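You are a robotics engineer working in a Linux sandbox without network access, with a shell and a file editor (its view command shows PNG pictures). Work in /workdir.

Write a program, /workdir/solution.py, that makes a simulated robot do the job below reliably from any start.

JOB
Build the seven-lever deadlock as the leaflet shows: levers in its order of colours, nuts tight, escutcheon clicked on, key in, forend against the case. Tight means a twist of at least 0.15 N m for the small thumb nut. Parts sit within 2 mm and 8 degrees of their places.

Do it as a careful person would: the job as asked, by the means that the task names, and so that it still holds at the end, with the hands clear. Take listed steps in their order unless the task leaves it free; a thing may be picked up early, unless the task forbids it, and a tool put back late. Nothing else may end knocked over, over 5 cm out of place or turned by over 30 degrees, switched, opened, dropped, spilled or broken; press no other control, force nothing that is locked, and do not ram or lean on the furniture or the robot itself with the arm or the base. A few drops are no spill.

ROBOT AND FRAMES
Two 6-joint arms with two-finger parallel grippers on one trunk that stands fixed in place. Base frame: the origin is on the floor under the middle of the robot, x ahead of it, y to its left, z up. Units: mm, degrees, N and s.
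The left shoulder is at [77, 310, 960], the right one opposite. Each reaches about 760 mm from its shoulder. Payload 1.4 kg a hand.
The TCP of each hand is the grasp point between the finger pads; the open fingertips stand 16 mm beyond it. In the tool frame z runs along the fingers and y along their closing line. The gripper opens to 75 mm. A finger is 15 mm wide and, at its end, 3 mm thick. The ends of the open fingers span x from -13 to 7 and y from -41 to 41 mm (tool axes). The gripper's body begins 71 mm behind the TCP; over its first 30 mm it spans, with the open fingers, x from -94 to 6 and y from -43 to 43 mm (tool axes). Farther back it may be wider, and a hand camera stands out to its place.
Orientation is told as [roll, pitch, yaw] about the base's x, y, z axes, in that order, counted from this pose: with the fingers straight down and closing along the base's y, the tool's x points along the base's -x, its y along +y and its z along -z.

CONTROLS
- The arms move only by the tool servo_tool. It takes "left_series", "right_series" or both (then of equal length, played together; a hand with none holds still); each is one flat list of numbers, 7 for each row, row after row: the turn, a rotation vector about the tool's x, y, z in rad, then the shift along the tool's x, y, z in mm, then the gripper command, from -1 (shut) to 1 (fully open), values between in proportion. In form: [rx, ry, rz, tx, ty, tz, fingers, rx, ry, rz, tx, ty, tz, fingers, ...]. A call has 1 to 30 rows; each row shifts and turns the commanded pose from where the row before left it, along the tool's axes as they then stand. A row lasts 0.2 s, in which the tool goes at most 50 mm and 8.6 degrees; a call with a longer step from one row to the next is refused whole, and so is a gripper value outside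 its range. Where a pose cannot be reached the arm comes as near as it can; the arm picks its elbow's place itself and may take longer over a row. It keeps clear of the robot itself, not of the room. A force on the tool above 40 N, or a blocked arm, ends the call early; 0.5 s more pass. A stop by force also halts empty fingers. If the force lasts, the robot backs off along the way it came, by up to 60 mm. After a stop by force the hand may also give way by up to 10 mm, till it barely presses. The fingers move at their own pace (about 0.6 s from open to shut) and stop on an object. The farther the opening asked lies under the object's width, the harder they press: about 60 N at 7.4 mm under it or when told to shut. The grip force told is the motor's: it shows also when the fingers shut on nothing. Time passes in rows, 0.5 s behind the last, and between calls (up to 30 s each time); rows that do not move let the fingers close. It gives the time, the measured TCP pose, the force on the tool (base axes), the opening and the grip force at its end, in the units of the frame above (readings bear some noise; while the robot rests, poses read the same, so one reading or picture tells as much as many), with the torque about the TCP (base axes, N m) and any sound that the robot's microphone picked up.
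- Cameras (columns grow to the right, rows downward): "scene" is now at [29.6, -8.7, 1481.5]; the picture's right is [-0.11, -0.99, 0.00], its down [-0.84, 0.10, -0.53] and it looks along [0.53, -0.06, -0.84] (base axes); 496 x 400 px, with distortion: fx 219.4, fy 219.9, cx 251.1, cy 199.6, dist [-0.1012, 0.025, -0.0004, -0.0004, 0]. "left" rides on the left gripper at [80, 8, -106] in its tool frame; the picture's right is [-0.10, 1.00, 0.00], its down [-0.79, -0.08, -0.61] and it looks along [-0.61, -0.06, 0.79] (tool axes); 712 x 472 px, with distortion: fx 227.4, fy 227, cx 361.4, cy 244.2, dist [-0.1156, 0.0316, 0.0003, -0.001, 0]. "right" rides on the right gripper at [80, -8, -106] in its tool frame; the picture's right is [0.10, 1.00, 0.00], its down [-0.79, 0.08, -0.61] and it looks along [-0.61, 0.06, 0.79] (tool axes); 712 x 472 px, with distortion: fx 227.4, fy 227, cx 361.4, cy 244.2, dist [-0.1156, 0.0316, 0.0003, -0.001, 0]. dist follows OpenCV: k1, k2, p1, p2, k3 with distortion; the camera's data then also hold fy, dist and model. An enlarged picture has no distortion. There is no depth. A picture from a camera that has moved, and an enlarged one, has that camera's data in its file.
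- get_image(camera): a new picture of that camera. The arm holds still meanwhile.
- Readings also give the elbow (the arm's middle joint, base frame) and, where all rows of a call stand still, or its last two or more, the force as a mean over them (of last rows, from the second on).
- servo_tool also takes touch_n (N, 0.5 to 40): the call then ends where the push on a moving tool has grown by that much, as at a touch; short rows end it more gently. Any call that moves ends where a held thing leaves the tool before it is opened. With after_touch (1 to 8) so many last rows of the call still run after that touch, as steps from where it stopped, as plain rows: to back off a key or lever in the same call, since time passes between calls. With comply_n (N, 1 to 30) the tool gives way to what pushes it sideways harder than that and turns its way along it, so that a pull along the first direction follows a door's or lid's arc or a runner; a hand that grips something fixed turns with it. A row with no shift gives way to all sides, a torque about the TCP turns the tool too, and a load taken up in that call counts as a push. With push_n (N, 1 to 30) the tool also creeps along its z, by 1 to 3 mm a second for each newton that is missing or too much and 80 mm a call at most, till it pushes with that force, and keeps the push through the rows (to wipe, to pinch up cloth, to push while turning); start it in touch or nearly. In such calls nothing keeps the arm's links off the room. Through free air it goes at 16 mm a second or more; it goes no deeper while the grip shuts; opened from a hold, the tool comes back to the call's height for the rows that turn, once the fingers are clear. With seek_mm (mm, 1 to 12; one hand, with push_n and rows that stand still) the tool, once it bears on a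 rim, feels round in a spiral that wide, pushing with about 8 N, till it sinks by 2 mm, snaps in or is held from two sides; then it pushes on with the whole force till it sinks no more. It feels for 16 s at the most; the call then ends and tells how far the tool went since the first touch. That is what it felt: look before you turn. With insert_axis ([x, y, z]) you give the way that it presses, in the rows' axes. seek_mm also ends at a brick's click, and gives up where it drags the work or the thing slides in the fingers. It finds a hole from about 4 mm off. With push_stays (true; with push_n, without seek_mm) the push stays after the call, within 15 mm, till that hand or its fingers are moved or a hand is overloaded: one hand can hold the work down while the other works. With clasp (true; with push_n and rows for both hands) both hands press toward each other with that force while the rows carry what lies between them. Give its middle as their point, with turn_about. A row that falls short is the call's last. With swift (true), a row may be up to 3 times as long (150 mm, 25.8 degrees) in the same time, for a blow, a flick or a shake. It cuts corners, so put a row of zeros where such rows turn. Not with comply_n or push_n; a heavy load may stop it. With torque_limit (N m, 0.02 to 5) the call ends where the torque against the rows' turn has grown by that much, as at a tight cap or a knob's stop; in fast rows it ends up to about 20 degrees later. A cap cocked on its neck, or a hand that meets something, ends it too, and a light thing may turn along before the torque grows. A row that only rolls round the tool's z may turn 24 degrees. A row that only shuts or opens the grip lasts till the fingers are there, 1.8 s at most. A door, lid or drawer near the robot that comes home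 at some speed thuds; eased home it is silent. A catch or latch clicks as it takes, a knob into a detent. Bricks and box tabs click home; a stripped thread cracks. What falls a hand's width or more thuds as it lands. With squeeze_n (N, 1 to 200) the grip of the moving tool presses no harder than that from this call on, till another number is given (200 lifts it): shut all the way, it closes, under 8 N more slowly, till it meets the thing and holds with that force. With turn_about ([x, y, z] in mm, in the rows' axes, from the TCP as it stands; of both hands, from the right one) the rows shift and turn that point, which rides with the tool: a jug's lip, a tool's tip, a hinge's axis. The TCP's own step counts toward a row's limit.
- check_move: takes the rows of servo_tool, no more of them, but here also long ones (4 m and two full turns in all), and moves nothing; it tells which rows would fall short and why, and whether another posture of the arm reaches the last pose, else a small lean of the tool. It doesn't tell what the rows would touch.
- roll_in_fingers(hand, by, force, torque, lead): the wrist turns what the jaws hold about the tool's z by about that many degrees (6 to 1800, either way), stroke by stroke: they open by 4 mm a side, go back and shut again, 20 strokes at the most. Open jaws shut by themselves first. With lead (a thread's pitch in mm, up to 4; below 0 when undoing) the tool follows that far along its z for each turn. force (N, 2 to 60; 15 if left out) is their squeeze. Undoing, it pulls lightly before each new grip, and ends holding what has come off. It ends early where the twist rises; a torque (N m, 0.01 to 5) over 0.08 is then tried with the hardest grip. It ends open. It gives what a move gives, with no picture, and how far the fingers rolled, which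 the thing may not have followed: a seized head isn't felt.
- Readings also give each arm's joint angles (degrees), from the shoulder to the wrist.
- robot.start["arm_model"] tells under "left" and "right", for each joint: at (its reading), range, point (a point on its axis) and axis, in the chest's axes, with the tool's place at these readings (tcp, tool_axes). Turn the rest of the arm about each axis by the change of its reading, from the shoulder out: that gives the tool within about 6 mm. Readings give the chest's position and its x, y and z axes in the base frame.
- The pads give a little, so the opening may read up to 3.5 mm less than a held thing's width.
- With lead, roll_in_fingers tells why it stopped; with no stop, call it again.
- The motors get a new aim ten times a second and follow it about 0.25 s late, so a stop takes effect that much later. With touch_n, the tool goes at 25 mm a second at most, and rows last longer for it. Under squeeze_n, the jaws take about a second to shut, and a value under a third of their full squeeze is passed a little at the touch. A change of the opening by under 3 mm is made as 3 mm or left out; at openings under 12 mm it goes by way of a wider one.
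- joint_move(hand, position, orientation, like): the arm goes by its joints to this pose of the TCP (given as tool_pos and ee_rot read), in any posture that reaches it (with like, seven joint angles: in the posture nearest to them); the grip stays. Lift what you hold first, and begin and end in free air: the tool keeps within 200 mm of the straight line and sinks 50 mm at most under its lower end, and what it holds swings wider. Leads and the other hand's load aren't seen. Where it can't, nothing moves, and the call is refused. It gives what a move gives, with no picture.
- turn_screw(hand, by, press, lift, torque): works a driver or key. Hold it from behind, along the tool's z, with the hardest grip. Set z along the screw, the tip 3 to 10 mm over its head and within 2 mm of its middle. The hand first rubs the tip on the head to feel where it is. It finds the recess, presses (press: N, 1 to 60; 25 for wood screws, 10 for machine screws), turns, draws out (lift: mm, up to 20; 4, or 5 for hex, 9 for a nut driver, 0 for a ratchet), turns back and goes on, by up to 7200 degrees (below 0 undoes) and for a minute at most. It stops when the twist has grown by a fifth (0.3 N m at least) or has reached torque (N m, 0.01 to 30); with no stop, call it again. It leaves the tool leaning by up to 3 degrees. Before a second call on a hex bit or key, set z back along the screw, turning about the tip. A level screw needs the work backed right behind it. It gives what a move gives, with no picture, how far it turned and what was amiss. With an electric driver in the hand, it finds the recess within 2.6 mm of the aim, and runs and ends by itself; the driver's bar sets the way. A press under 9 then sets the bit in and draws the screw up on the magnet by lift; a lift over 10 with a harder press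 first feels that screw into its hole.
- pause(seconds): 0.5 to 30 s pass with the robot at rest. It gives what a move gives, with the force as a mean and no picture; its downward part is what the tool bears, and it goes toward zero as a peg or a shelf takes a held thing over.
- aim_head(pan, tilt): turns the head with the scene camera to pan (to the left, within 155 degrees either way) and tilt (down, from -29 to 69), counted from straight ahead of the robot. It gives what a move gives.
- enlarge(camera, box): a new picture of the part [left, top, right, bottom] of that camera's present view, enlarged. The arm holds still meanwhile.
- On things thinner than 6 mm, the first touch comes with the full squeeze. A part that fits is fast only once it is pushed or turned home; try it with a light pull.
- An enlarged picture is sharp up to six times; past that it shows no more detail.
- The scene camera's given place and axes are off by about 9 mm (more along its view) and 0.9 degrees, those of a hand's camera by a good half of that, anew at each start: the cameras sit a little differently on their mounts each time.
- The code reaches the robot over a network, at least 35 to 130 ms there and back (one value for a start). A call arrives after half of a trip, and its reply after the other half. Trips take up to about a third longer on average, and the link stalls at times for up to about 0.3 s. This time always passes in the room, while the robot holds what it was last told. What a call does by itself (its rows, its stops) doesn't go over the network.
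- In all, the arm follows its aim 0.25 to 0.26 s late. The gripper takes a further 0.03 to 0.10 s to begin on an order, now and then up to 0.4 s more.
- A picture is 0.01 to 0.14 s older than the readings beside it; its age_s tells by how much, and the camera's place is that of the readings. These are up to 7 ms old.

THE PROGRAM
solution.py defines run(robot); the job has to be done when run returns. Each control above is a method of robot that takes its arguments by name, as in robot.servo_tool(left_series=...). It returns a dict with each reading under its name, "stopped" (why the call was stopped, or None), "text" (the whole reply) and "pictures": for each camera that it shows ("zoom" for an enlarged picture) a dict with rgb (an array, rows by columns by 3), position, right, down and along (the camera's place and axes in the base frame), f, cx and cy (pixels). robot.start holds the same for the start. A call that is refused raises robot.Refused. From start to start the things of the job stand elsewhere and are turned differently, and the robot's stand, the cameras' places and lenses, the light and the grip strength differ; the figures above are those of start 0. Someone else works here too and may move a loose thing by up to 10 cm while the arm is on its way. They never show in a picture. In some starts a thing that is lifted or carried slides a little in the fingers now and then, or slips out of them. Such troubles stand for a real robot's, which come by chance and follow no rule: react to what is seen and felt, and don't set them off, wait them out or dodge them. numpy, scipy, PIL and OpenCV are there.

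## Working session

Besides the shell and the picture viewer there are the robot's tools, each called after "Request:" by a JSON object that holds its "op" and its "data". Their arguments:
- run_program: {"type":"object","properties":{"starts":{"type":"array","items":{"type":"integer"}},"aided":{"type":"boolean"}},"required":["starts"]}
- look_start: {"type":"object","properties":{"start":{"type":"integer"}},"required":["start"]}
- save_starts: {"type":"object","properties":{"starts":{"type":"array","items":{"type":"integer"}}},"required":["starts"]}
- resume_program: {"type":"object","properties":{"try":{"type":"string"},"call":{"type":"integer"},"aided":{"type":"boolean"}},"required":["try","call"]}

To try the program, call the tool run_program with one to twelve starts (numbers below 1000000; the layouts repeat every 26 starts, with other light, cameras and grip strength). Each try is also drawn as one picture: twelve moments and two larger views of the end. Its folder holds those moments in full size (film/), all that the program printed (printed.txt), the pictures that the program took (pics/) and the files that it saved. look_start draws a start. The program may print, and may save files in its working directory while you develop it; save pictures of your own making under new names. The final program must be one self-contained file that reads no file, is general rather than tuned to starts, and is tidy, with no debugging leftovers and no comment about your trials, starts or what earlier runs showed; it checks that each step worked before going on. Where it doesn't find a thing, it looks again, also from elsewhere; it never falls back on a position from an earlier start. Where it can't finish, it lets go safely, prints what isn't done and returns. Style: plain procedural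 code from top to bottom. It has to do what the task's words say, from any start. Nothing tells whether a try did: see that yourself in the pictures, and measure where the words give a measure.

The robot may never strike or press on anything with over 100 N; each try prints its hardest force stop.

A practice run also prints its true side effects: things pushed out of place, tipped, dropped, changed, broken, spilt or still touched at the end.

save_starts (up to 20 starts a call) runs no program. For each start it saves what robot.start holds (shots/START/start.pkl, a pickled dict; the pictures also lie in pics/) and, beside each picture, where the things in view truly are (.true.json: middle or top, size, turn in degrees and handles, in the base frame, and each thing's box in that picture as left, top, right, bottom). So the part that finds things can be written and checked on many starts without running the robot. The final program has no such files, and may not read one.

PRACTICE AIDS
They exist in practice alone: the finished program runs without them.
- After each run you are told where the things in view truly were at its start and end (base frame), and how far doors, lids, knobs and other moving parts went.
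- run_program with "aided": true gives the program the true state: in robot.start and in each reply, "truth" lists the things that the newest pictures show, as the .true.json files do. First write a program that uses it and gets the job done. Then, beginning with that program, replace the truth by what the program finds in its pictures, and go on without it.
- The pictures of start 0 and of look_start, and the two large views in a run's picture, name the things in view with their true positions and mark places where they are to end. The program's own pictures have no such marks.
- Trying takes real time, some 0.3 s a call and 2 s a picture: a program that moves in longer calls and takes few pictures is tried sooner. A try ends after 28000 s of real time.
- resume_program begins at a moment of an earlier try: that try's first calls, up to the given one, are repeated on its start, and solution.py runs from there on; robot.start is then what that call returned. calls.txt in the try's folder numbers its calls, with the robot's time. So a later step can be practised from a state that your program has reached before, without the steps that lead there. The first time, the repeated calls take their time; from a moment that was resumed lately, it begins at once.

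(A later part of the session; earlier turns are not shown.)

```bash
cd /workdir/dev; cat job.py; cat sm.py lg.sh v.py ed.py harness.py stub.py final.py
```

```text
from fit import *

# ---------------------------------------------------------------- the job


def begin(robot):
    S.robot, S.now = robot, dict(robot.start)
    S.things, S.stands, S.held, S.in_hand, S.working, S.clicks = [], [], None, None, None, 0
    pictures = robot.start["pictures"]
    S.lenses = {name: {"f": p["f"], "cx": p["cx"], "cy": p["cy"], "dist": p["dist"], "size": np.array(p["rgb"].shape[1::-1], float)}
                for name, p in pictures.items()}
    S.arms = {side: SimpleNamespace(offset=np.zeros(6), usual=np.zeros(6), sag=np.zeros(6), way=np.zeros(6), opening=75.0, lost=False,
                                    mount=inv(read_pose(S.now, side)) @ camera_pose(pictures[side])) for side in SIGN}
    for side in SIGN:
        anchor(side)
    for side in sorted(SIGN, key=lambda side: -S.now[side + "_tool_pos"][1] * SIGN[side]):
        S.working = side
        park()


def prepare():
    """Reads the leaflet, finds all things and learns the errors of the arms and cameras."""
    for pan, tilt in ((0, 56), (0, 48), (12, 52), (-12, 52)):
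        command("aim_head", pan=pan, tilt=tilt)
        S.head, S.things = camera_pose(command("get_image", camera="scene")["pictures"]["scene"]), []
        S.colours = read_leaflet()
        view = survey()
        if S.colours and of_kind("case"):
            break
    else:
        raise Stuck("the leaflet or the case is nowhere to be seen")
    for side, sign in SIGN.items():
        places = [(110, -60 * sign, 0), (50, -160 * sign, 30)]
        while not find_fingers(side):
            if not places:
                raise Stuck(f"the {side} hand's camera does not show the fingers")
            travel(side, shifted(PARK[side], places.pop()), 35)
    calibrate()
    find_missing()
    for lever in of_kind("lever"):
        lever.colour = lever_colour({**view, "pose": S.head}, lever)


def build_order():
    """The parts in the leaflet's order, each with its seat in the lock's frame and how far from the seat it comes free."""
    levers = of_kind("lever")
    order = linear_sum_assignment(colour_gaps(S.colours, [lever.colour for lever in levers]))[1]
    steps = [(of_kind("guide")[0], flat(*POCKET, FLOOR), 3.0), (of_kind("slide")[0], flat(13.5, PIVOT[1], FLOOR), PIVOT_TOP - FLOOR)]
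    for k, i in enumerate(order):
        z = FLOOR + TAIL + k * LEVER
        steps.append((levers[i], flat(PIVOT[0] + 23, PIVOT[1], z), PIVOT_TOP - z))
    steps.append((of_kind("cover")[0], flat(z=RIM), STUD_TOP - RIM))
    steps += [(nut, flat(*stud, RIM + COVER), STUD_TOP - RIM - COVER) for nut, stud in zip(of_kind("nut"), STUDS)]
    steps.append((of_kind("escutcheon")[0], flat(*POCKET, RIM + COVER - 4), 3.0))
    steps.append((of_kind("key")[0], flat(POCKET[0], POCKET[1] + 3.45, FLOOR), RIM + COVER + 8 - FLOOR))
    steps.append((of_kind("forend")[0], flat(52, 0, 18.5), 17.0))
    for thing, seat, clear in steps:
        thing.seat, thing.clear = of_kind("case")[0].pose @ seat, clear
    return [thing for thing, _, _ in steps]


def give_up(why, undone):
    """Tells what is not done, lays down what is held and takes the hands away."""
    print(f"Stopped: {why}. Not done: {undone}.")
    try:
        if S.held:
            set_down(S.working)
        park()
    except (Stuck, Slipped, S.robot.Refused):
        print("The hands could not be taken clear.")


def run(robot):
    to_do = None
    try:
        begin(robot)
        prepare()
        to_do = build_order()
        note("ORDER", to_do)
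        while to_do:
            install(to_do[0])
            if to_do[0].kind == "nut":
                note("SAVE", "nut")
                tighten(to_do[0])
            note("SAVE", to_do[0].kind)
            to_do.pop(0)
        park()
        print("The deadlock is built.")
    except (Stuck, robot.Refused) as why:
        give_up(why, "the whole job" if to_do is None else ", ".join(thing.kind for thing in to_do) or "taking the hands clear")
import sys,glob,re
# sm.py RUN [starts]: one line a part
for r in sorted(glob.glob(f'/workdir/runs/{int(sys.argv[1]):03d}_start*')):
    if len(sys.argv)>2 and r.split('start')[-1] not in sys.argv[2:]: continue
    print('==',r.split('/')[-1],end=''); cur=None; cnt={}
    def fl():
        global cnt
        if cnt: print(' '+' '.join(f'{k}{v}' for k,v in cnt.items()),end=''); cnt={}
    for l in open(r+'/log.txt'):
        w=l.split()
        if len(w)<4 or not w[0].isdigit():
            if 'Error' in l or 'Stuck' in l or 'Refused' in l or 'full.py' in l: fl(); print('\n   '+l.strip()[-110:],end='')
            continue
        k=w[3]; rest=' '.join(w[4:])
        if k=='plan': fl(); print(f"\n{w[0]:>3} {w[2]} {w[4][:3]} {w[5][0]}{'' if w[-1]=='None' else ' STAGE'}",end='')
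        elif k=='locate': s=re.findall(r'\(([^)]*)\)',rest)[0]; print(' L'+s.replace('0.','.').replace(' ','/'),end='')
        elif k in('peck','sink','height','nip','run'): cnt[k[0]]=cnt.get(k[0],0)+1
        elif k=='seated': fl(); print(' ='+' '.join(w[5:]).replace('0.','.'),end='')
        elif k in('lock','in','at','gripped','CHECKPOINT','before','nut','pressed','stroke','press','poke','poked','let','sight'): pass
        else: fl(); print(f" <{w[0]} {k} {rest[:90]}>",end='')
    fl(); print()
#!/bin/bash
# lg.sh RUN [grep -v pattern]
f=$(ls -d /workdir/runs/*${1/_/_start})/log.txt
grep -vE "${2:- lock | in hand }" $f | cut -d' ' -f1,3- | cut -c1-${3:-130}
import sys,cv2,glob; sys.path.insert(0,'/workdir/dev')
from vw import sheet
# v.py RUN_START cols scale ids...
r=glob.glob(f"/workdir/runs/*{sys.argv[1].replace('_','_start')}")[0]; ids=[]
for a in sys.argv[4:]: ids+=list(range(int(a.split('-')[0]),int(a.split('-')[-1])+1))
sheet([cv2.imread(f'{r}/v/{i}.jpg')[...,::-1] for i in ids],int(sys.argv[2]),sc=float(sys.argv[3]),labels=ids)
def sub(f,a,b,n=1):
    s=open(f).read(); assert a in s,(f,a[:60]); open(f,'w').write(s.replace(a,b,n))
def between(f,a,b,new):
    s=open(f).read(); i=s.index(a); j=s.index(b,i) if b else len(s); open(f,'w').write(s[:i]+new+s[j:])
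import sys,pickle,time,traceback,os,json; sys.path.insert(0,'/workdir/dev')
import numpy as np, cv2
import full as F
from full import S
np.set_printoptions(precision=1,suppress=True,linewidth=200)
H=dict(calls=0,n=0,view=None,depth=0); LOG=open('log.txt','w'); os.makedirs('v',exist_ok=True); T0=time.time()
def fmt(x):
    if isinstance(x,np.ndarray) and x.shape==(4,4): return f"[{x[0,3]:.1f} {x[1,3]:.1f} {x[2,3]:.1f}|{' '.join(f'{a:.1f}' for a in F.rotvec(x[:3,:3]))}]"
    if isinstance(x,(float,np.floating)): return f'{x:.2f}'
    if hasattr(x,'kind'): return x.kind
    if isinstance(x,(tuple,list)): return '('+' '.join(fmt(a) for a in x[:8])+')'
    if isinstance(x,dict): return '{}'
    return str(x)
def note(*a):
    if a[0]=='ORDER': S.order=list(a[1]); return save('ready')
    if a[0]=='SAVE': return save(a[1])
    print(f"{H['calls']} {S.now['time_s']:.0f}s v{H['n']}",*[fmt(x) for x in a],file=LOG,flush=True)
F.note=note
def overlay(view,shape,T,screens,im,col):
    X,al=F.edge_points(shape,*F.outline(view,shape,T,screens,step=4))
    if not len(X): return
    P,uv,n=F.project_edges(view,T,X,al); off,w=F.nearest_edges(view,uv,n,1.0)
    for p,ww in zip(uv,w): cv2.circle(im,(int(p[0]*16),int(p[1]*16)),12,col if ww>0.3 else (255,0,0),-1,cv2.LINE_AA,4)
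def flush():
    v=H['view']; H['view']=None
    if v is None: return
    im=(255*(v['rgb']/255.)**.7).astype(np.uint8)
    fits=v.get('fits',{})
    if v['name']=='scene' and v['size'][0]>1000:
        for t in S.things: overlay(v,t.shape,F.inv(v['pose'])@t.pose if t.kind!='leaflet' else t.seen,None,im,(0,255,255))
    else:
        for k,(sh,T,scr,s) in enumerate(fits.values()):
            overlay(v,sh,T,scr,im,[(0,255,255),(255,255,0),(255,0,255)][k%3]); cv2.putText(im,f'{s:.2f}',(80+50*k,14),0,.5,(255,255,0),1)
    cv2.imwrite(f"v/{v['n']}.jpg",im[...,::-1])
    pickle.dump({**{k:v[k] for k in('f','c','pose','name','hand','opening')},'png':cv2.imencode('.jpg',v['rgb'],[1,97])[1],'fits':[(len(sh['ends']),T,s) for sh,T,scr,s in fits.values()],'held':v['held']},open(f"v/{v['n']}.pkl",'wb'))
def viewer(f):
    def g(*a,**k):
        flush(); v=f(*a,**k); H['n']+=1; v['n']=H['n']; H['view']=v; s=v['name']
        v['hand']=F.hand(s) if s!='scene' else None; v['opening']=S.now.get(s+'_opening'); v['held']=S.held and S.held.kind; return v
    return g
F.look=viewer(F.look); F.top_view=viewer(F.top_view)
_refine=F.refine
def refine(view,shape,T,prior,spread,screens=None,*a,**k):
    T,s=_refine(view,shape,T,prior,spread,screens,*a,**k); d=view.setdefault('fits',{}); key=len(shape['ends'])
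    if key not in d or s>d[key][3]: d[key]=(shape,T,screens,s)
    return T,s
F.refine=refine
_command=F.command
def command(control,**a):
    H['calls']+=1; r=_command(control,**a)
    ex=[l for l in r['text'].split('\n') if not l.startswith(('left_','right_','chest','head','time','stops so far','stopped in')) and 'allow a turn' not in l and l.strip()]
    if r.get('stopped') or (ex and control not in('enlarge','get_image')): note('!',control,str(r.get('stopped'))[:110],' / '.join(ex)[:300])
    return r
F.command=command
def save(name):
    d={k:v for k,v in vars(S).items() if k!='robot'}; d['now']={k:v for k,v in S.now.items() if k not in('pictures','truth')}
    pickle.dump((d,H['calls'],H['n']),open(f"cp_{H['calls']}.pkl",'wb')); note('CHECKPOINT',name,f'real {time.time()-T0:.0f}')
def load(robot,path):
    d,H['calls'],H['n']=pickle.load(open(path,'rb')); vars(S).update(d); S.robot=robot; S.now.update(robot.start)
    for t in S.things:
        if t.kind!='lever': t.shape=F.SHAPES[t.kind]
def guard(f):
    def run(robot):
        try: f(robot)
        except Exception: print(traceback.format_exc()[-900:]); LOG.write(traceback.format_exc())
        flush(); LOG.flush()
    return run
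GL=[]
_glide=F.glide
def glide(side,goals,free=True,extra=0.0):
    arm=S.arms[side]; q0=F.joints(side); a0=arm.aim.copy(); r=_glide(side,goals,free,extra); q1=F.joints(side)
    with open('glide.txt','a') as f, np.printoptions(precision=2,floatmode='fixed',sign=' '):
        print(H['calls'],side[0],len(goals),'F' if free else 'C','q',q1.round(),'sag',arm.sag.round(1),'err',q1-goals[-1],'lag',arm.aim-F.read_joints(side),'mm',(F.hand(side)-F.forward(side,goals[-1]))[:3,3].round(1),'f',np.array(S.now[side+'_wrist_force']).round(0),file=f)
    return r
F.glide=glide
def photo(n=3,sides=('left','right'),dist=60):
    case=F.of_kind('case')[0]
    for side in sides:
        maps=F.height_maps(); opts=F.viewpoints(side,F.apply(case.pose,(0,0,40)),maps,dist); vis=[]
        for _ in range(min(n,len(opts))):
            sp=[min([np.linalg.norm(q-v) for v in vis],default=-abs(q[5])) for q in opts]; vis.append(opts[int(np.argmax(sp))])
            S.arms[side].opening=75; F.travel(side,F.forward(side,vis[-1]),20); F.look_at_lock(side)
def nutyaw(): return [t["yaw"] for t in S.now.get("truth") or [] if "nut" in t["name"] and t["centre"][2] > 780]
F.nutyaw=nutyaw
import sys; sys.path.insert(0,'/workdir/dev')
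from harness import *
run=guard(F.run)
# writes the self-contained program
import re,subprocess,sys
subprocess.run([sys.executable,'/workdir/dev/build.py'])
s=''.join(l for l in open('/workdir/dev/full.py') if not l.lstrip().startswith('note('))
assert 'note(' not in s and 'nutyaw' not in s
compile(s,'x','exec'); open(sys.argv[1] if len(sys.argv)>1 else '/workdir/solution.py','w').write(s); print(s.count('\n'))
```

```bash
cd /workdir/dev; cat fit.py
```

```text
from grasp import *

# ---------------------------------------------------------------- putting parts in
# For each kind: where the fingertips push it home, their opening, the part's axis that they close along, and the force.
PUSHES = {
    "guide": ((0, 0, 22.5), 8, 0, 6),
    "slide": ((8, 0, TAIL), 0, 1, 6),
    "lever": ((-6, 0, LEVER), 0, 1, 6),
    "cover": ((0, 8, COVER), 0, 1, 6),
    "escutcheon": ((0, 0, 12), 11, 0, 30),
    "key": ((0, 0, 70), 0, 1, 5),
    "forend": ((2, 0, 28), 0, 1, 6),
}


def off_seat(side, thing):
    """How far the held part is from its seat along the way in, and its greatest miss across that way."""
    own = corners(thing.shape, np.eye(4))[:4] * (0.7, 0.7, 1) if thing.kind != "nut" else np.zeros((1, 3))
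    miss = apply(hand(side) @ S.in_hand, own) - apply(thing.seat, own)
    along = miss @ way_in(thing)
    return along.mean(), np.linalg.norm(miss - np.outer(along, way_in(thing)), axis=1).max()


def hand_for(thing, distance):
    """The hand's pose that has the held part so far from its seat."""
    return shifted(thing.seat, way_in(thing) * distance) @ inv(S.in_hand)


def sight_held(side):
    """Measures where the hand and its part truly are; False where the picture does not tell."""
    view = look_at_lock(side)
    return bool(view and find_in_hand(side, view))


def peck(side, thing, aim, depth):
    """Brings the held part up to its way in, always from the same side, and on to depth before aim; gives the arm's miss."""
    def at(distance):
        return inverse(side, shifted(aim, way_in(thing) * distance) @ inv(S.in_hand))

    start, entry = at(thing.clear + 4.5), at(thing.clear)
    aside = np.where(start - entry < -0.05, -1, 1) * (0.4, 0, 0, 0, 0.3, 1.0)
    goals = [start + aside * s for s in (0, 0.5, 1, 1, 0.5, 0, 0)]
    glide(side, goals + [at(d) for d in np.linspace(thing.clear + 4.5, depth, 8)[1:]], free=False)
    return hand(side) @ S.in_hand


def feed_in(side, thing, goal):
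    """Tries the held part at its way in till it enters, each time where the tries so far make that likeliest."""
    lead, turn, way = np.zeros(3), 0.0, way_in(thing)
    across = np.delete(thing.seat[:3, :3], 0 if thing.kind == "forend" else 2, 1)
    sight = across.T @ (thing.seat - camera(side))[:3, 3]
    sight /= np.linalg.norm(sight)
    places = np.mgrid[-3:3.1:0.2, -3:3.1:0.2].reshape(2, -1).T
    odds = np.exp(-np.hypot(places @ sight / 1.2, places @ (sight[1], -sight[0]) / 0.4))
    unseen = 0
    for k in range(14):
        place = thing.seat[:3, 3] + across @ places[odds.argmax()]
        depth = max(thing.clear - 6, goal - 1.5 if goal > 2.5 else -4) if k else thing.clear + 2
        P = peck(side, thing, pose(place + lead, rot(way * turn) @ thing.seat[:3, :3]), depth)
        miss = P[:3, 3] - place
        lead = np.clip(lead - 0.8 * (miss - way * (miss @ way if k else depth)), -6, 6)
        turn = np.clip(turn - 0.8 * rotvec(P[:3, :3] @ thing.seat[:3, :3].T) @ way, -3, 3)
        unseen = 0 if sight_held(side) else unseen + 1
        distance, miss = off_seat(side, thing)
        note("peck", k, distance - thing.clear, inv(thing.seat) @ hand(side) @ S.in_hand)
        if unseen == 3 or miss > 12:
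            return False
        if k and distance < thing.clear - 1.4 and miss < 4:
            return True
        if k and distance > thing.clear + 1.2:
            lead -= way
        elif k:
            stalled = across.T @ (hand(side) @ S.in_hand - thing.seat)[:3, 3]
            odds *= 1 - 0.85 * np.exp(-((places - stalled) ** 2).sum(1) / 0.7)
            odds *= np.exp(0.3 / k ** 2 * (thing.clear - distance) * (places @ sight))
    return False


def wiggle(side, thing, start, end, radius):
    """Takes the held part from start to end along its way in, circling and twisting a little so that it finds its fit."""
    rows = 28 if radius else 6
    across = np.delete(thing.seat[:3, :3], 0 if thing.kind == "forend" else 2, 1)
    stop = thing.seat[:3, 0] * 3.0 * (thing.kind == "slide")
    goals = []
    for k in range(1, rows + 1):
        size = radius * min(k / 22, (rows - k) / 3, 1)
        centre = thing.seat[:3, 3] + stop + way_in(thing) * (start + (end - start) * min(k / 5, 1))
        P = pose(centre + size * across @ (np.cos(k * 0.9), np.sin(k * 0.9)), rot(way_in(thing) * 0.6 * size * np.sin(k * 0.55)) @ thing.seat[:3, :3])
        goals.append(inverse(side, P @ inv(S.in_hand)))
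    return glide(side, goals, free=False)


def sink(side, thing, goal):
    """Lowers the held part under a light push till it is no farther than goal from its seat; False where it sticks."""
    stalls, after = 0, off_seat(side, thing)[0]
    while after > goal + 1.2:
        if stalls and after < goal + (3.5 if thing.kind == "lever" else 2):
            break
        if stalls == 3:
            return False
        before = after
        wiggle(side, thing, before, max(before - 9, goal - (1 if thing.kind in SHORT else 4)), (0, 3, 6)[stalls])
        after, miss = off_seat(side, thing)
        note("sink", stalls, before, after, miss, S.now[side + "_wrist_force"])
        stalls = 0 if after < before - 4 else stalls + 1
    return True


def press(side, force, point):
    """Leans on what the hand touches at the point with a force (N), then eases off."""
    start, load = hand(side), load_angles(side, force, point)
    goal = inverse(side, shifted(start, 3 * force / np.linalg.norm(force)))
    if glide(side, [goal] * 20, False, np.outer(np.r_[np.linspace(0, 1, 17), 1, 1, 1], load)):
        note("press", force, S.now[side + "_wrist_force"], (hand(side) - start)[:3, 3], S.clicks)
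        glide(side, [goal] * 8, False, np.outer(1 - eased(8), load))


def push_home(thing, distance, harder=0.0):
    """Pushes a part that is so far from its seat home with the fingertips; gives the hand that did it."""
    spot, opening, axis, force = PUSHES[thing.kind]
    way = -way_in(thing)
    point = apply(thing.seat, spot) - distance * way
    maps, options = height_maps(thing), []
    finger = FINGER_POINTS + (0, opening / 2, 0)
    for side in SIGN:
        for yaw in yaw_of(thing.seat) + np.arange(0, 360, 15):
            for lean in LEANS:
                T = tool_pose((0, 0, 0), yaw, lean)
                tips = apply(T, np.concatenate([finger, finger * (1, -1, 1)]))
                tips = tips[tips[:, 2] < tips[:, 2].min() + 14]
                first = tips[tips @ way > (tips @ way).max() - 0.3].mean(0)
                T = shifted(T, point - first - 6 * way)
                end = shifted(T, way * (distance + 6))
                cost = reach_cost(side, (T, shifted(T, (0, 0, 25)), end))
                if cost < np.inf and first[2] < tips[:, 2].min() + 5 and min(hand_room(maps, P, opening, "tight") for P in (T, end)) > -0.5:
                    askew = np.linalg.norm(np.cross(T[:3, 1], thing.seat[:3, axis]))
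                    options.append((cost + lean_cost(lean) + 3 * askew + 2 * (side != S.working), side, T))
    if not options:
        raise Stuck(f"no fingertip reaches the {thing.kind} to push it home")
    _, side, T = min(options, key=lambda option: option[0])
    note("push", side, T)
    S.arms[side].opening = float(opening)
    travel(side, shifted(T, (0, 0, 20)))
    look_at_lock(side)
    move(side, T, 4, within=1.2)
    glide(side, line(side, T, shifted(T, way * (distance + 6)), 1.5), free=False)
    press(side, (force + harder) * way, point)
    move(side, T, 3)
    move(side, shifted(T, (0, 0, 30)), 5)
    return side


def measure_seated(side, thing):
    """Looks at a part in the lock; gives its pose in its seat's frame, or None where it does not show there."""
    set_jaws(side, 75)
    view = look_at_lock(side)
    if view is None:
        return None
    guess, hide = inv(view["pose"]) @ thing.seat, screens(view, near(thing.seat[:3, 3], thing), side)
    starts = [guess @ pose(inv(thing.seat)[:3, :3] @ way_in(thing) * d) for d in np.arange(0, thing.clear + 3, 2.5)]
    fits = [refine(view, looks(thing), T, T, (2, 2, 2, 1, 1, 1.5), hide, (4, 2.5, 1.5, 1)) for T in starts]
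    T, score = max(fits, key=lambda fit: fit[1] + 0.05 * (fit is fits[0]))
    note("seated", thing, score, fits[0][1], inv(guess) @ T)
    found = inv(guess) @ T
    return found if score > (0.33 if thing.kind == "cover" else 0.44) and not (thing.kind == "lever" and found[2, 3] < -1.8) else None


def look_again(thing):
    """Measures a part in the lock from other sides; gives the hand and what measure_seated gives."""
    maps, tried = height_maps(), [joints(S.working)]
    options = [(side, q) for side in SIGN for q in viewpoints(side, thing.seat[:3, 3], maps, 85)]
    for _ in range(min(2, len(options))):
        side, q = max(options, key=lambda option: min(abs(option[1][5] - seen[5]) for seen in tried) + 100 * (option[0] == S.working))
        tried.append(q)
        travel(side, forward(side, q))
        found = measure_seated(side, thing)
        if found is not None:
            return side, found
    return S.working, None


def see_home(side, thing, clicks):
    """Checks that a part that was let go sits in its place, and pushes it where it does not; False where it has to be taken again."""
    if thing.kind == "forend":
        side = push_home(thing, SHORT["forend"])
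    for pushes in range(4):
        found = measure_seated(side, thing)
        if found is None:
            side, found = look_again(thing)
        if found is None and thing.kind == "cover":
            return True
        if found is None:
            find_again(thing)
            return False
        thing.pose = thing.seat @ found
        high = (thing.pose - thing.seat)[:3, 3] @ way_in(thing)
        aside = np.linalg.norm((thing.pose - thing.seat)[:3, 3] - high * way_in(thing))
        if thing.kind == "nut":
            return high < 10 and aside < 3
        if aside > 3 or pushes == 3:
            break
        if high < 1.7 and gap(thing.pose, thing.seat)[1] < 4.5 and (thing.kind != "escutcheon" or S.clicks > clicks and pushes):
            return True
        side = push_home(thing, max(high, 0), 3 * pushes)
    return aside < 3 and high < 2.4


def put_in(side, thing, width):
    """Takes the held part to its seat and lets it go there; False where it does not go in."""
    maps = height_maps()
    travel(side, shifted(hand_for(thing, thing.clear + 4), (0, 0, 6)))
    for _ in range(4 if thing.kind in ("key", "forend") else 2):
        sight_held(side)
        goal = 5.0 if thing.kind == "nut" else SHORT.get(thing.kind) or release_height(maps, hand_for(thing, 0), width)
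        if feed_in(side, thing, goal) and sink(side, thing, goal):
            note("before release", goal, off_seat(side, thing))
            let_go(side, maps, thing.clear - 2.8 - off_seat(side, thing)[0])
            return True
        move(side, shifted(hand(side), way_in(thing) * (thing.clear + 5 - off_seat(side, thing)[0])), 3)
    return False


def install(thing):
    """Fetches a part and puts it in, by way of the bare top where it has to be taken anew."""
    failures = 0
    for _ in range(16):
        plan = plan_for(thing)
        if plan is None:
            if not look_round(thing.pose[:3, 3], 60) or not locate(S.working, thing):
                find_again(thing)
            plan = plan_for(thing)
        if plan is None:
            raise Stuck(f"no hand can take the {thing.kind} to its place")
        side = plan.side
        note("plan", thing, side, plan.grip.pose, plan.here, plan.there, plan.opening, plan.spot)
        try:
            if not pick(thing, plan):
                continue
            if plan.spot is not None:
                set_down(side, plan.spot)
                continue
            thing.seat, clicks = plan.seat, S.clicks
            if not put_in(side, thing, plan.grip.width):
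                failures += 1
                if failures == 3 or thing.kind in ("key", "forend"):
                    raise Stuck(f"the {thing.kind} does not go in")
                set_down(side)
                continue
        except Slipped:
            thing.pose, S.held = hand(side) @ S.in_hand, None
            note("SLIPPED", thing, thing.pose)
            find_again(thing)
            continue
        if see_home(side, thing, clicks):
            thing.pose, thing.built = shifted(thing.seat, (0, 0, 5.0 * (thing.kind == "nut"))), True
            return
        thing.pose = flat(*thing.pose[:3, 3], yaw_of(thing.pose))
    raise Stuck(f"the {thing.kind} cannot be taken")


# ---------------------------------------------------------------- the nuts
STROKE_STEP = 7.5


def stroke_for(nut):
    """The arm, and the poses of its best clockwise stroke round a nut at its seat."""
    maps, best = height_maps(nut), (-np.inf, None, None)
    for side in SIGN:
        for lean in LEANS:
            poses = [pose(nut.seat[:3, 3]) @ grip_pose(yaw, lean, 0, 0, 3) for yaw in np.arange(180, -181, -STROKE_STEP)]
            costs = [reach_cost(side, (T, shifted(T, (0, 0, 20)))) if hand_room(maps, T, 36, "near") > 1 else np.inf for T in poses]
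            for count in range(4, 26):
                for k in range(len(poses) - count + 1):
                    worth = count - 3 * max(costs[k:k + count]) - 2 * lean_cost(lean) + 3 * (side == S.working)
                    if worth > best[0]:
                        best = (worth, side, poses[k:k + count])
    if best[1] is None:
        raise Stuck("no hand can turn the nut")
    return best[1:]


def nut_height(side, nut):
    """Measures how far a nut on its stud stands above its seat."""
    view = look_at_lock(side)
    if view:
        starts = [inv(view["pose"]) @ shifted(nut.seat, (0, 0, z)) for z in np.arange(0, 12, 1.5)]
        hide = screens(view, of_kind("escutcheon"), side)
        fits = [refine(view, nut.shape, T, T, (0.3, 0.3, 0.01, 0.5, 0.5, 1.5), hide, (3, 2, 1.5, 1)) for T in starts]
        T, score = max(fits, key=lambda fit: fit[1])
        note("nut", score, [round(f[1], 2) for f in fits])
        nut.pose = flat(*nut.seat[:2, 3], (view["pose"] @ T)[2, 3])
    return nut.pose[2, 3] - nut.seat[2, 3]


def run_down(side, nut, stroke):
    """Turns a nut down with a grip so light that it slips when the nut seats; False where the nut does not get there."""
    span = STROKE_STEP * (len(stroke) - 1)
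    heights, spare, patience = [], 850.0, int(1800 / span)
    while spare > 0:
        heights.append(nut_height(side, nut))
        note("height", heights[-1], nutyaw())
        height = np.median(heights[-3:])
        if height < 1.5:
            spare -= span
        elif len(heights) > patience + 2 and np.median(heights[-patience - 3:-patience]) - height < 0.8:
            return False
        poses = [shifted(T, (0, 0, max(height - 0.5, 0))) for T in stroke]
        move(side, poses[0], 3, within=2.0)
        set_jaws(side, 0, 12)
        glide(side, [inverse(side, shifted(T, (0, 0, -2))) for T in poses], free=False)
        set_jaws(side, 36)
        glide(side, [inverse(side, T) for T in poses[::-1]])
    return True


def nip_up(side, nut, stroke):
    """Turns a seated nut on with the hardest grip, till it holds the wrist back through a quarter turn, or for a whole turn."""
    centre, span = pose(nut.seat[:3, 3]), min(STROKE_STEP * (len(stroke) - 1), 45)
    held_back = 0.0
    for _ in range(int(540 / span)):
        look_at_lock(side)
        move(side, stroke[0], 3, within=1.0)
        set_jaws(side, 0)
        start = hand(side)
        glide(side, [inverse(side, centre @ flat(yaw=-a) @ inv(centre) @ start) for a in np.linspace(0, span, 16)], free=False)
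        lag, twist = span + yaw_of(hand(side) @ inv(start)), S.now[side + "_moment"][2]
        note("nip", lag, twist, S.now[side + "_opening"], nutyaw())
        held_back += span * (S.now[side + "_opening"] > 17) * (1 if lag > 0.7 or twist > 0.15 else 0.25)
        glide(side, [joints(side)] * 2, free=False)
        set_jaws(side, 36)
        if held_back >= 90:
            return True
    return False


def tighten(nut):
    side, stroke = stroke_for(nut)
    note("stroke", side, len(stroke), stroke[0])
    S.arms[side].opening = 36.0
    travel(side, shifted(stroke[0], (0, 0, 22)))
    tight = run_down(side, nut, stroke) and nip_up(side, nut, stroke)
    move(side, shifted(hand(side), (0, 0, 25)), 5)
    if not tight:
        raise Stuck("a nut does not come tight")
```

```bash
cd /workdir/dev; cat act.py
```

```text
from types import SimpleNamespace
from parts import *
from see import *

# ---------------------------------------------------------------- working the robot
STIFFNESS = np.array([80.0, 80, 80, 10, 10, 10])    # N m for each radian that a joint is off its aim
FRICTION = np.array([0.14, 0.38, 0.32, 0.25, 0.18, 0.26])    # degrees by which a joint trails its aim
MOST_SAG = np.array([20.0, 20, 20, 4, 4, 4])    # mm and degrees by which the hand may be aimed beyond its goal
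S = SimpleNamespace()    # all that is known: the last readings, the arms, the things


class Stuck(Exception):
    """The job cannot go on."""


class Slipped(Exception):
    """The held part has left the fingers."""


def command(control, **args):
    reply = getattr(S.robot, control)(**args)
    S.now.update(reply)
    S.clicks += "click" in reply["text"] or "snap" in reply["text"]
    return reply


def read_joints(side):
    return inverse(side, read_pose(S.now, side))


def joints(side):
    """The arm's true joint angles."""
    return read_joints(side) + S.arms[side].offset


def hand(side):
    return forward(side, joints(side))


def camera(side):
    return hand(side) @ S.arms[side].mount


def aim_for(side, q):
    """The aim at which the arm comes to rest with the true joint angles q."""
    arm = S.arms[side]
    T = forward(side, q - arm.offset)
    return inverse(side, pose(T[:3, 3] + arm.sag[:3], rot(arm.sag[3:]) @ T[:3, :3]))


def learn_sag(side, q, gain):
    """Corrects later aims by how far the arm has come to rest from the joint angles q."""
    arm, A, B = S.arms[side], hand(side), forward(side, q)
    arm.sag = np.clip(arm.sag + gain * np.r_[B[:3, 3] - A[:3, 3], rotvec(B[:3, :3] @ A[:3, :3].T)], -MOST_SAG, MOST_SAG)


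def anchor(side):
    """Sets the arm's aim afresh, near where it is."""
    arm = S.arms[side]
    arm.aim = aim_for(side, joints(side))
    T = forward(side, arm.aim)
    turn = Rotation.from_matrix(T[:3, :3] @ FINGERS_DOWN).as_euler("xyz", degrees=True)
    try:
        command("joint_move", hand=side, position=T[:3, 3].tolist(), orientation=turn.tolist(), like=S.now[side + "_joint angles"])
    except S.robot.Refused:
        arm.aim = read_joints(side)


def steps(side, a, b):
    """Poses from the joint angles a to b, none farther from the last than a row can go."""
    mm, degrees = gap(forward(side, a), forward(side, b))
    if mm < 45 and degrees < 8 and abs(b - a).max() < 12:
        return [forward(side, b)]
    return steps(side, a, (a + b) / 2) + steps(side, (a + b) / 2, b)


def send(side, aims, **options):
    """Plays joint aims as rows; False where the arm was stopped or fell short."""
    arm = S.arms[side]
    rows, q, C = [], arm.aim, forward(side, arm.aim)
    for aim in np.clip(aims, Q_LOW, Q_HIGH):
        for T in steps(side, q, aim):
            D, C = inv(C) @ T, T
            rows.append([*np.radians(rotvec(D[:3, :3])), *D[:3, 3], arm.opening / 37.5 - 1])
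        q = aim
    for k in range(0, len(rows), 30):
        reply = command("servo_tool", **{side + "_series": np.ravel(rows[k:k + 30]).tolist()}, **options)
        gone = S.held is not None and ("left the tool" in reply["text"] or reply[side + "_opening"] < 0.4 * S.width)
        if gone or reply["stopped"] or "out of reach" in reply["text"]:
            arm.aim, arm.lost = read_joints(side), True
            if gone:
                raise Slipped
            return False
    arm.aim = q
    return True


def glide(side, goals, free=True, extra=0.0):
    """Leads the arm through true joint angles, aiming ahead of them by the joints' friction and sag, and by extra.

    False where it was stopped, or was held back on a way that should be free.
    """
    arm = S.arms[side]
    q, aims = joints(side), []
    for goal, more in zip(goals, np.broadcast_to(extra, (len(goals), 6))):
        arm.way = np.clip(arm.way + (goal - q) / 0.04, -1, 1)
        aims.append(aim_for(side, goal) + arm.way * FRICTION + more)
        q = goal
    done = send(side, aims)
    if done and free:
        if gap(hand(side), forward(side, q))[0] > 18:
            send(side, [aim_for(side, joints(side))] * 2)
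            arm.lost = True
            return False
        learn_sag(side, q, 0.45)
    return done


def eased(n):
    return 0.5 - 0.5 * np.cos(np.pi * np.arange(1, n + 1) / n)


def line(side, A, B, pace):
    """Joint angles along a straight way, about pace mm a row."""
    mm, degrees = gap(A, B)
    return [inverse(side, blend(A, B, s)) for s in eased(int(max(mm / pace, degrees / 4)) + 2)]


def settle(side, T):
    """Brings the hand to T from close by, with a fading shake that frees the joints from their friction."""
    arm, goal = S.arms[side], inverse(side, T)
    shake = [FRICTION * (1, 1, -1, 1, 1, 1) * size * (-1) ** k for k, size in enumerate(np.linspace(2.3, 0.7, 8)) for _ in range(2)]
    arm.way = np.zeros(6)
    done = send(side, [aim_for(side, goal) + step for step in (*shake, 0)])
    if done:
        learn_sag(side, goal, 0.7)
    return done


def move(side, T, pace=8.0, within=None):
    """Moves the hand straight to T, and corrects till it is within so many mm."""
    if gap(hand(side), T)[0] > 4 or within is None:
        if not glide(side, line(side, hand(side), T, pace)):
            return False
    for _ in range(3):
        if within is None or gap(hand(side), T)[0] < within:
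            break
        if not settle(side, T):
            return False
    return True


def set_jaws(side, opening, squeeze=200.0):
    arm = S.arms[side]
    arm.opening = float(np.clip(opening, 0, 75))
    send(side, [arm.aim], squeeze_n=squeeze)
    return S.now[side + "_opening"]


def load_angles(side, force, point=None):
    """How far the joints' aims must lie beyond them for the hand to press with that force (N) at that point."""
    T = hand(side)
    moment = np.zeros(3) if point is None else np.cross(point - T[:3, 3], force)
    return np.degrees(jacobian(side, joints(side)).T @ np.r_[force, moment] / 1000 / STIFFNESS)


def lens_pixels(name, P):
    """Where points (camera frame) lie in a camera's plain picture."""
    lens = S.lenses[name]
    xy = np.clip(P[:, :2] / np.maximum(P[:, 2:], 10), -2, 2)
    r2 = (xy ** 2).sum(1, keepdims=True)
    return xy * (1 + lens["dist"][0] * r2 + lens["dist"][1] * r2 ** 2) * lens["f"] + (lens["cx"], lens["cy"])


def enlarge(name, low, high):
    """An enlarged picture that holds the pixels from low to high."""
    size = S.lenses[name]["size"]
    half = size * np.clip(((high - low) / size).max(), 1 / 6, 1) / 2
    mid = np.clip((low + high) / 2, half, size - half)
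    return command("enlarge", camera=name, box=[int(v) for v in (*(mid - half), *(mid + half))])["pictures"]["zoom"]


def eye(name):
    """The true pose of a camera."""
    return S.head if name == "scene" else camera(name)


def look(name, points):
    """An enlarged view round the points (base frame)."""
    uv = lens_pixels(name, apply(inv(eye(name)), points))
    uv = np.clip(uv, 0, S.lenses[name]["size"])
    return {**make_view(enlarge(name, uv.min(0), uv.max(0))), "pose": eye(name), "name": name}


def corners(shape, T, margin=0.0):
    points = np.concatenate([shape["quads"].reshape(-1, 3), shape["ends"].reshape(-1, 3)])
    low, high = points.min(0) - margin, points.max(0) + margin
    return apply(T, [np.where([k & 1, k & 2, k & 4], high, low) for k in range(8)])
```

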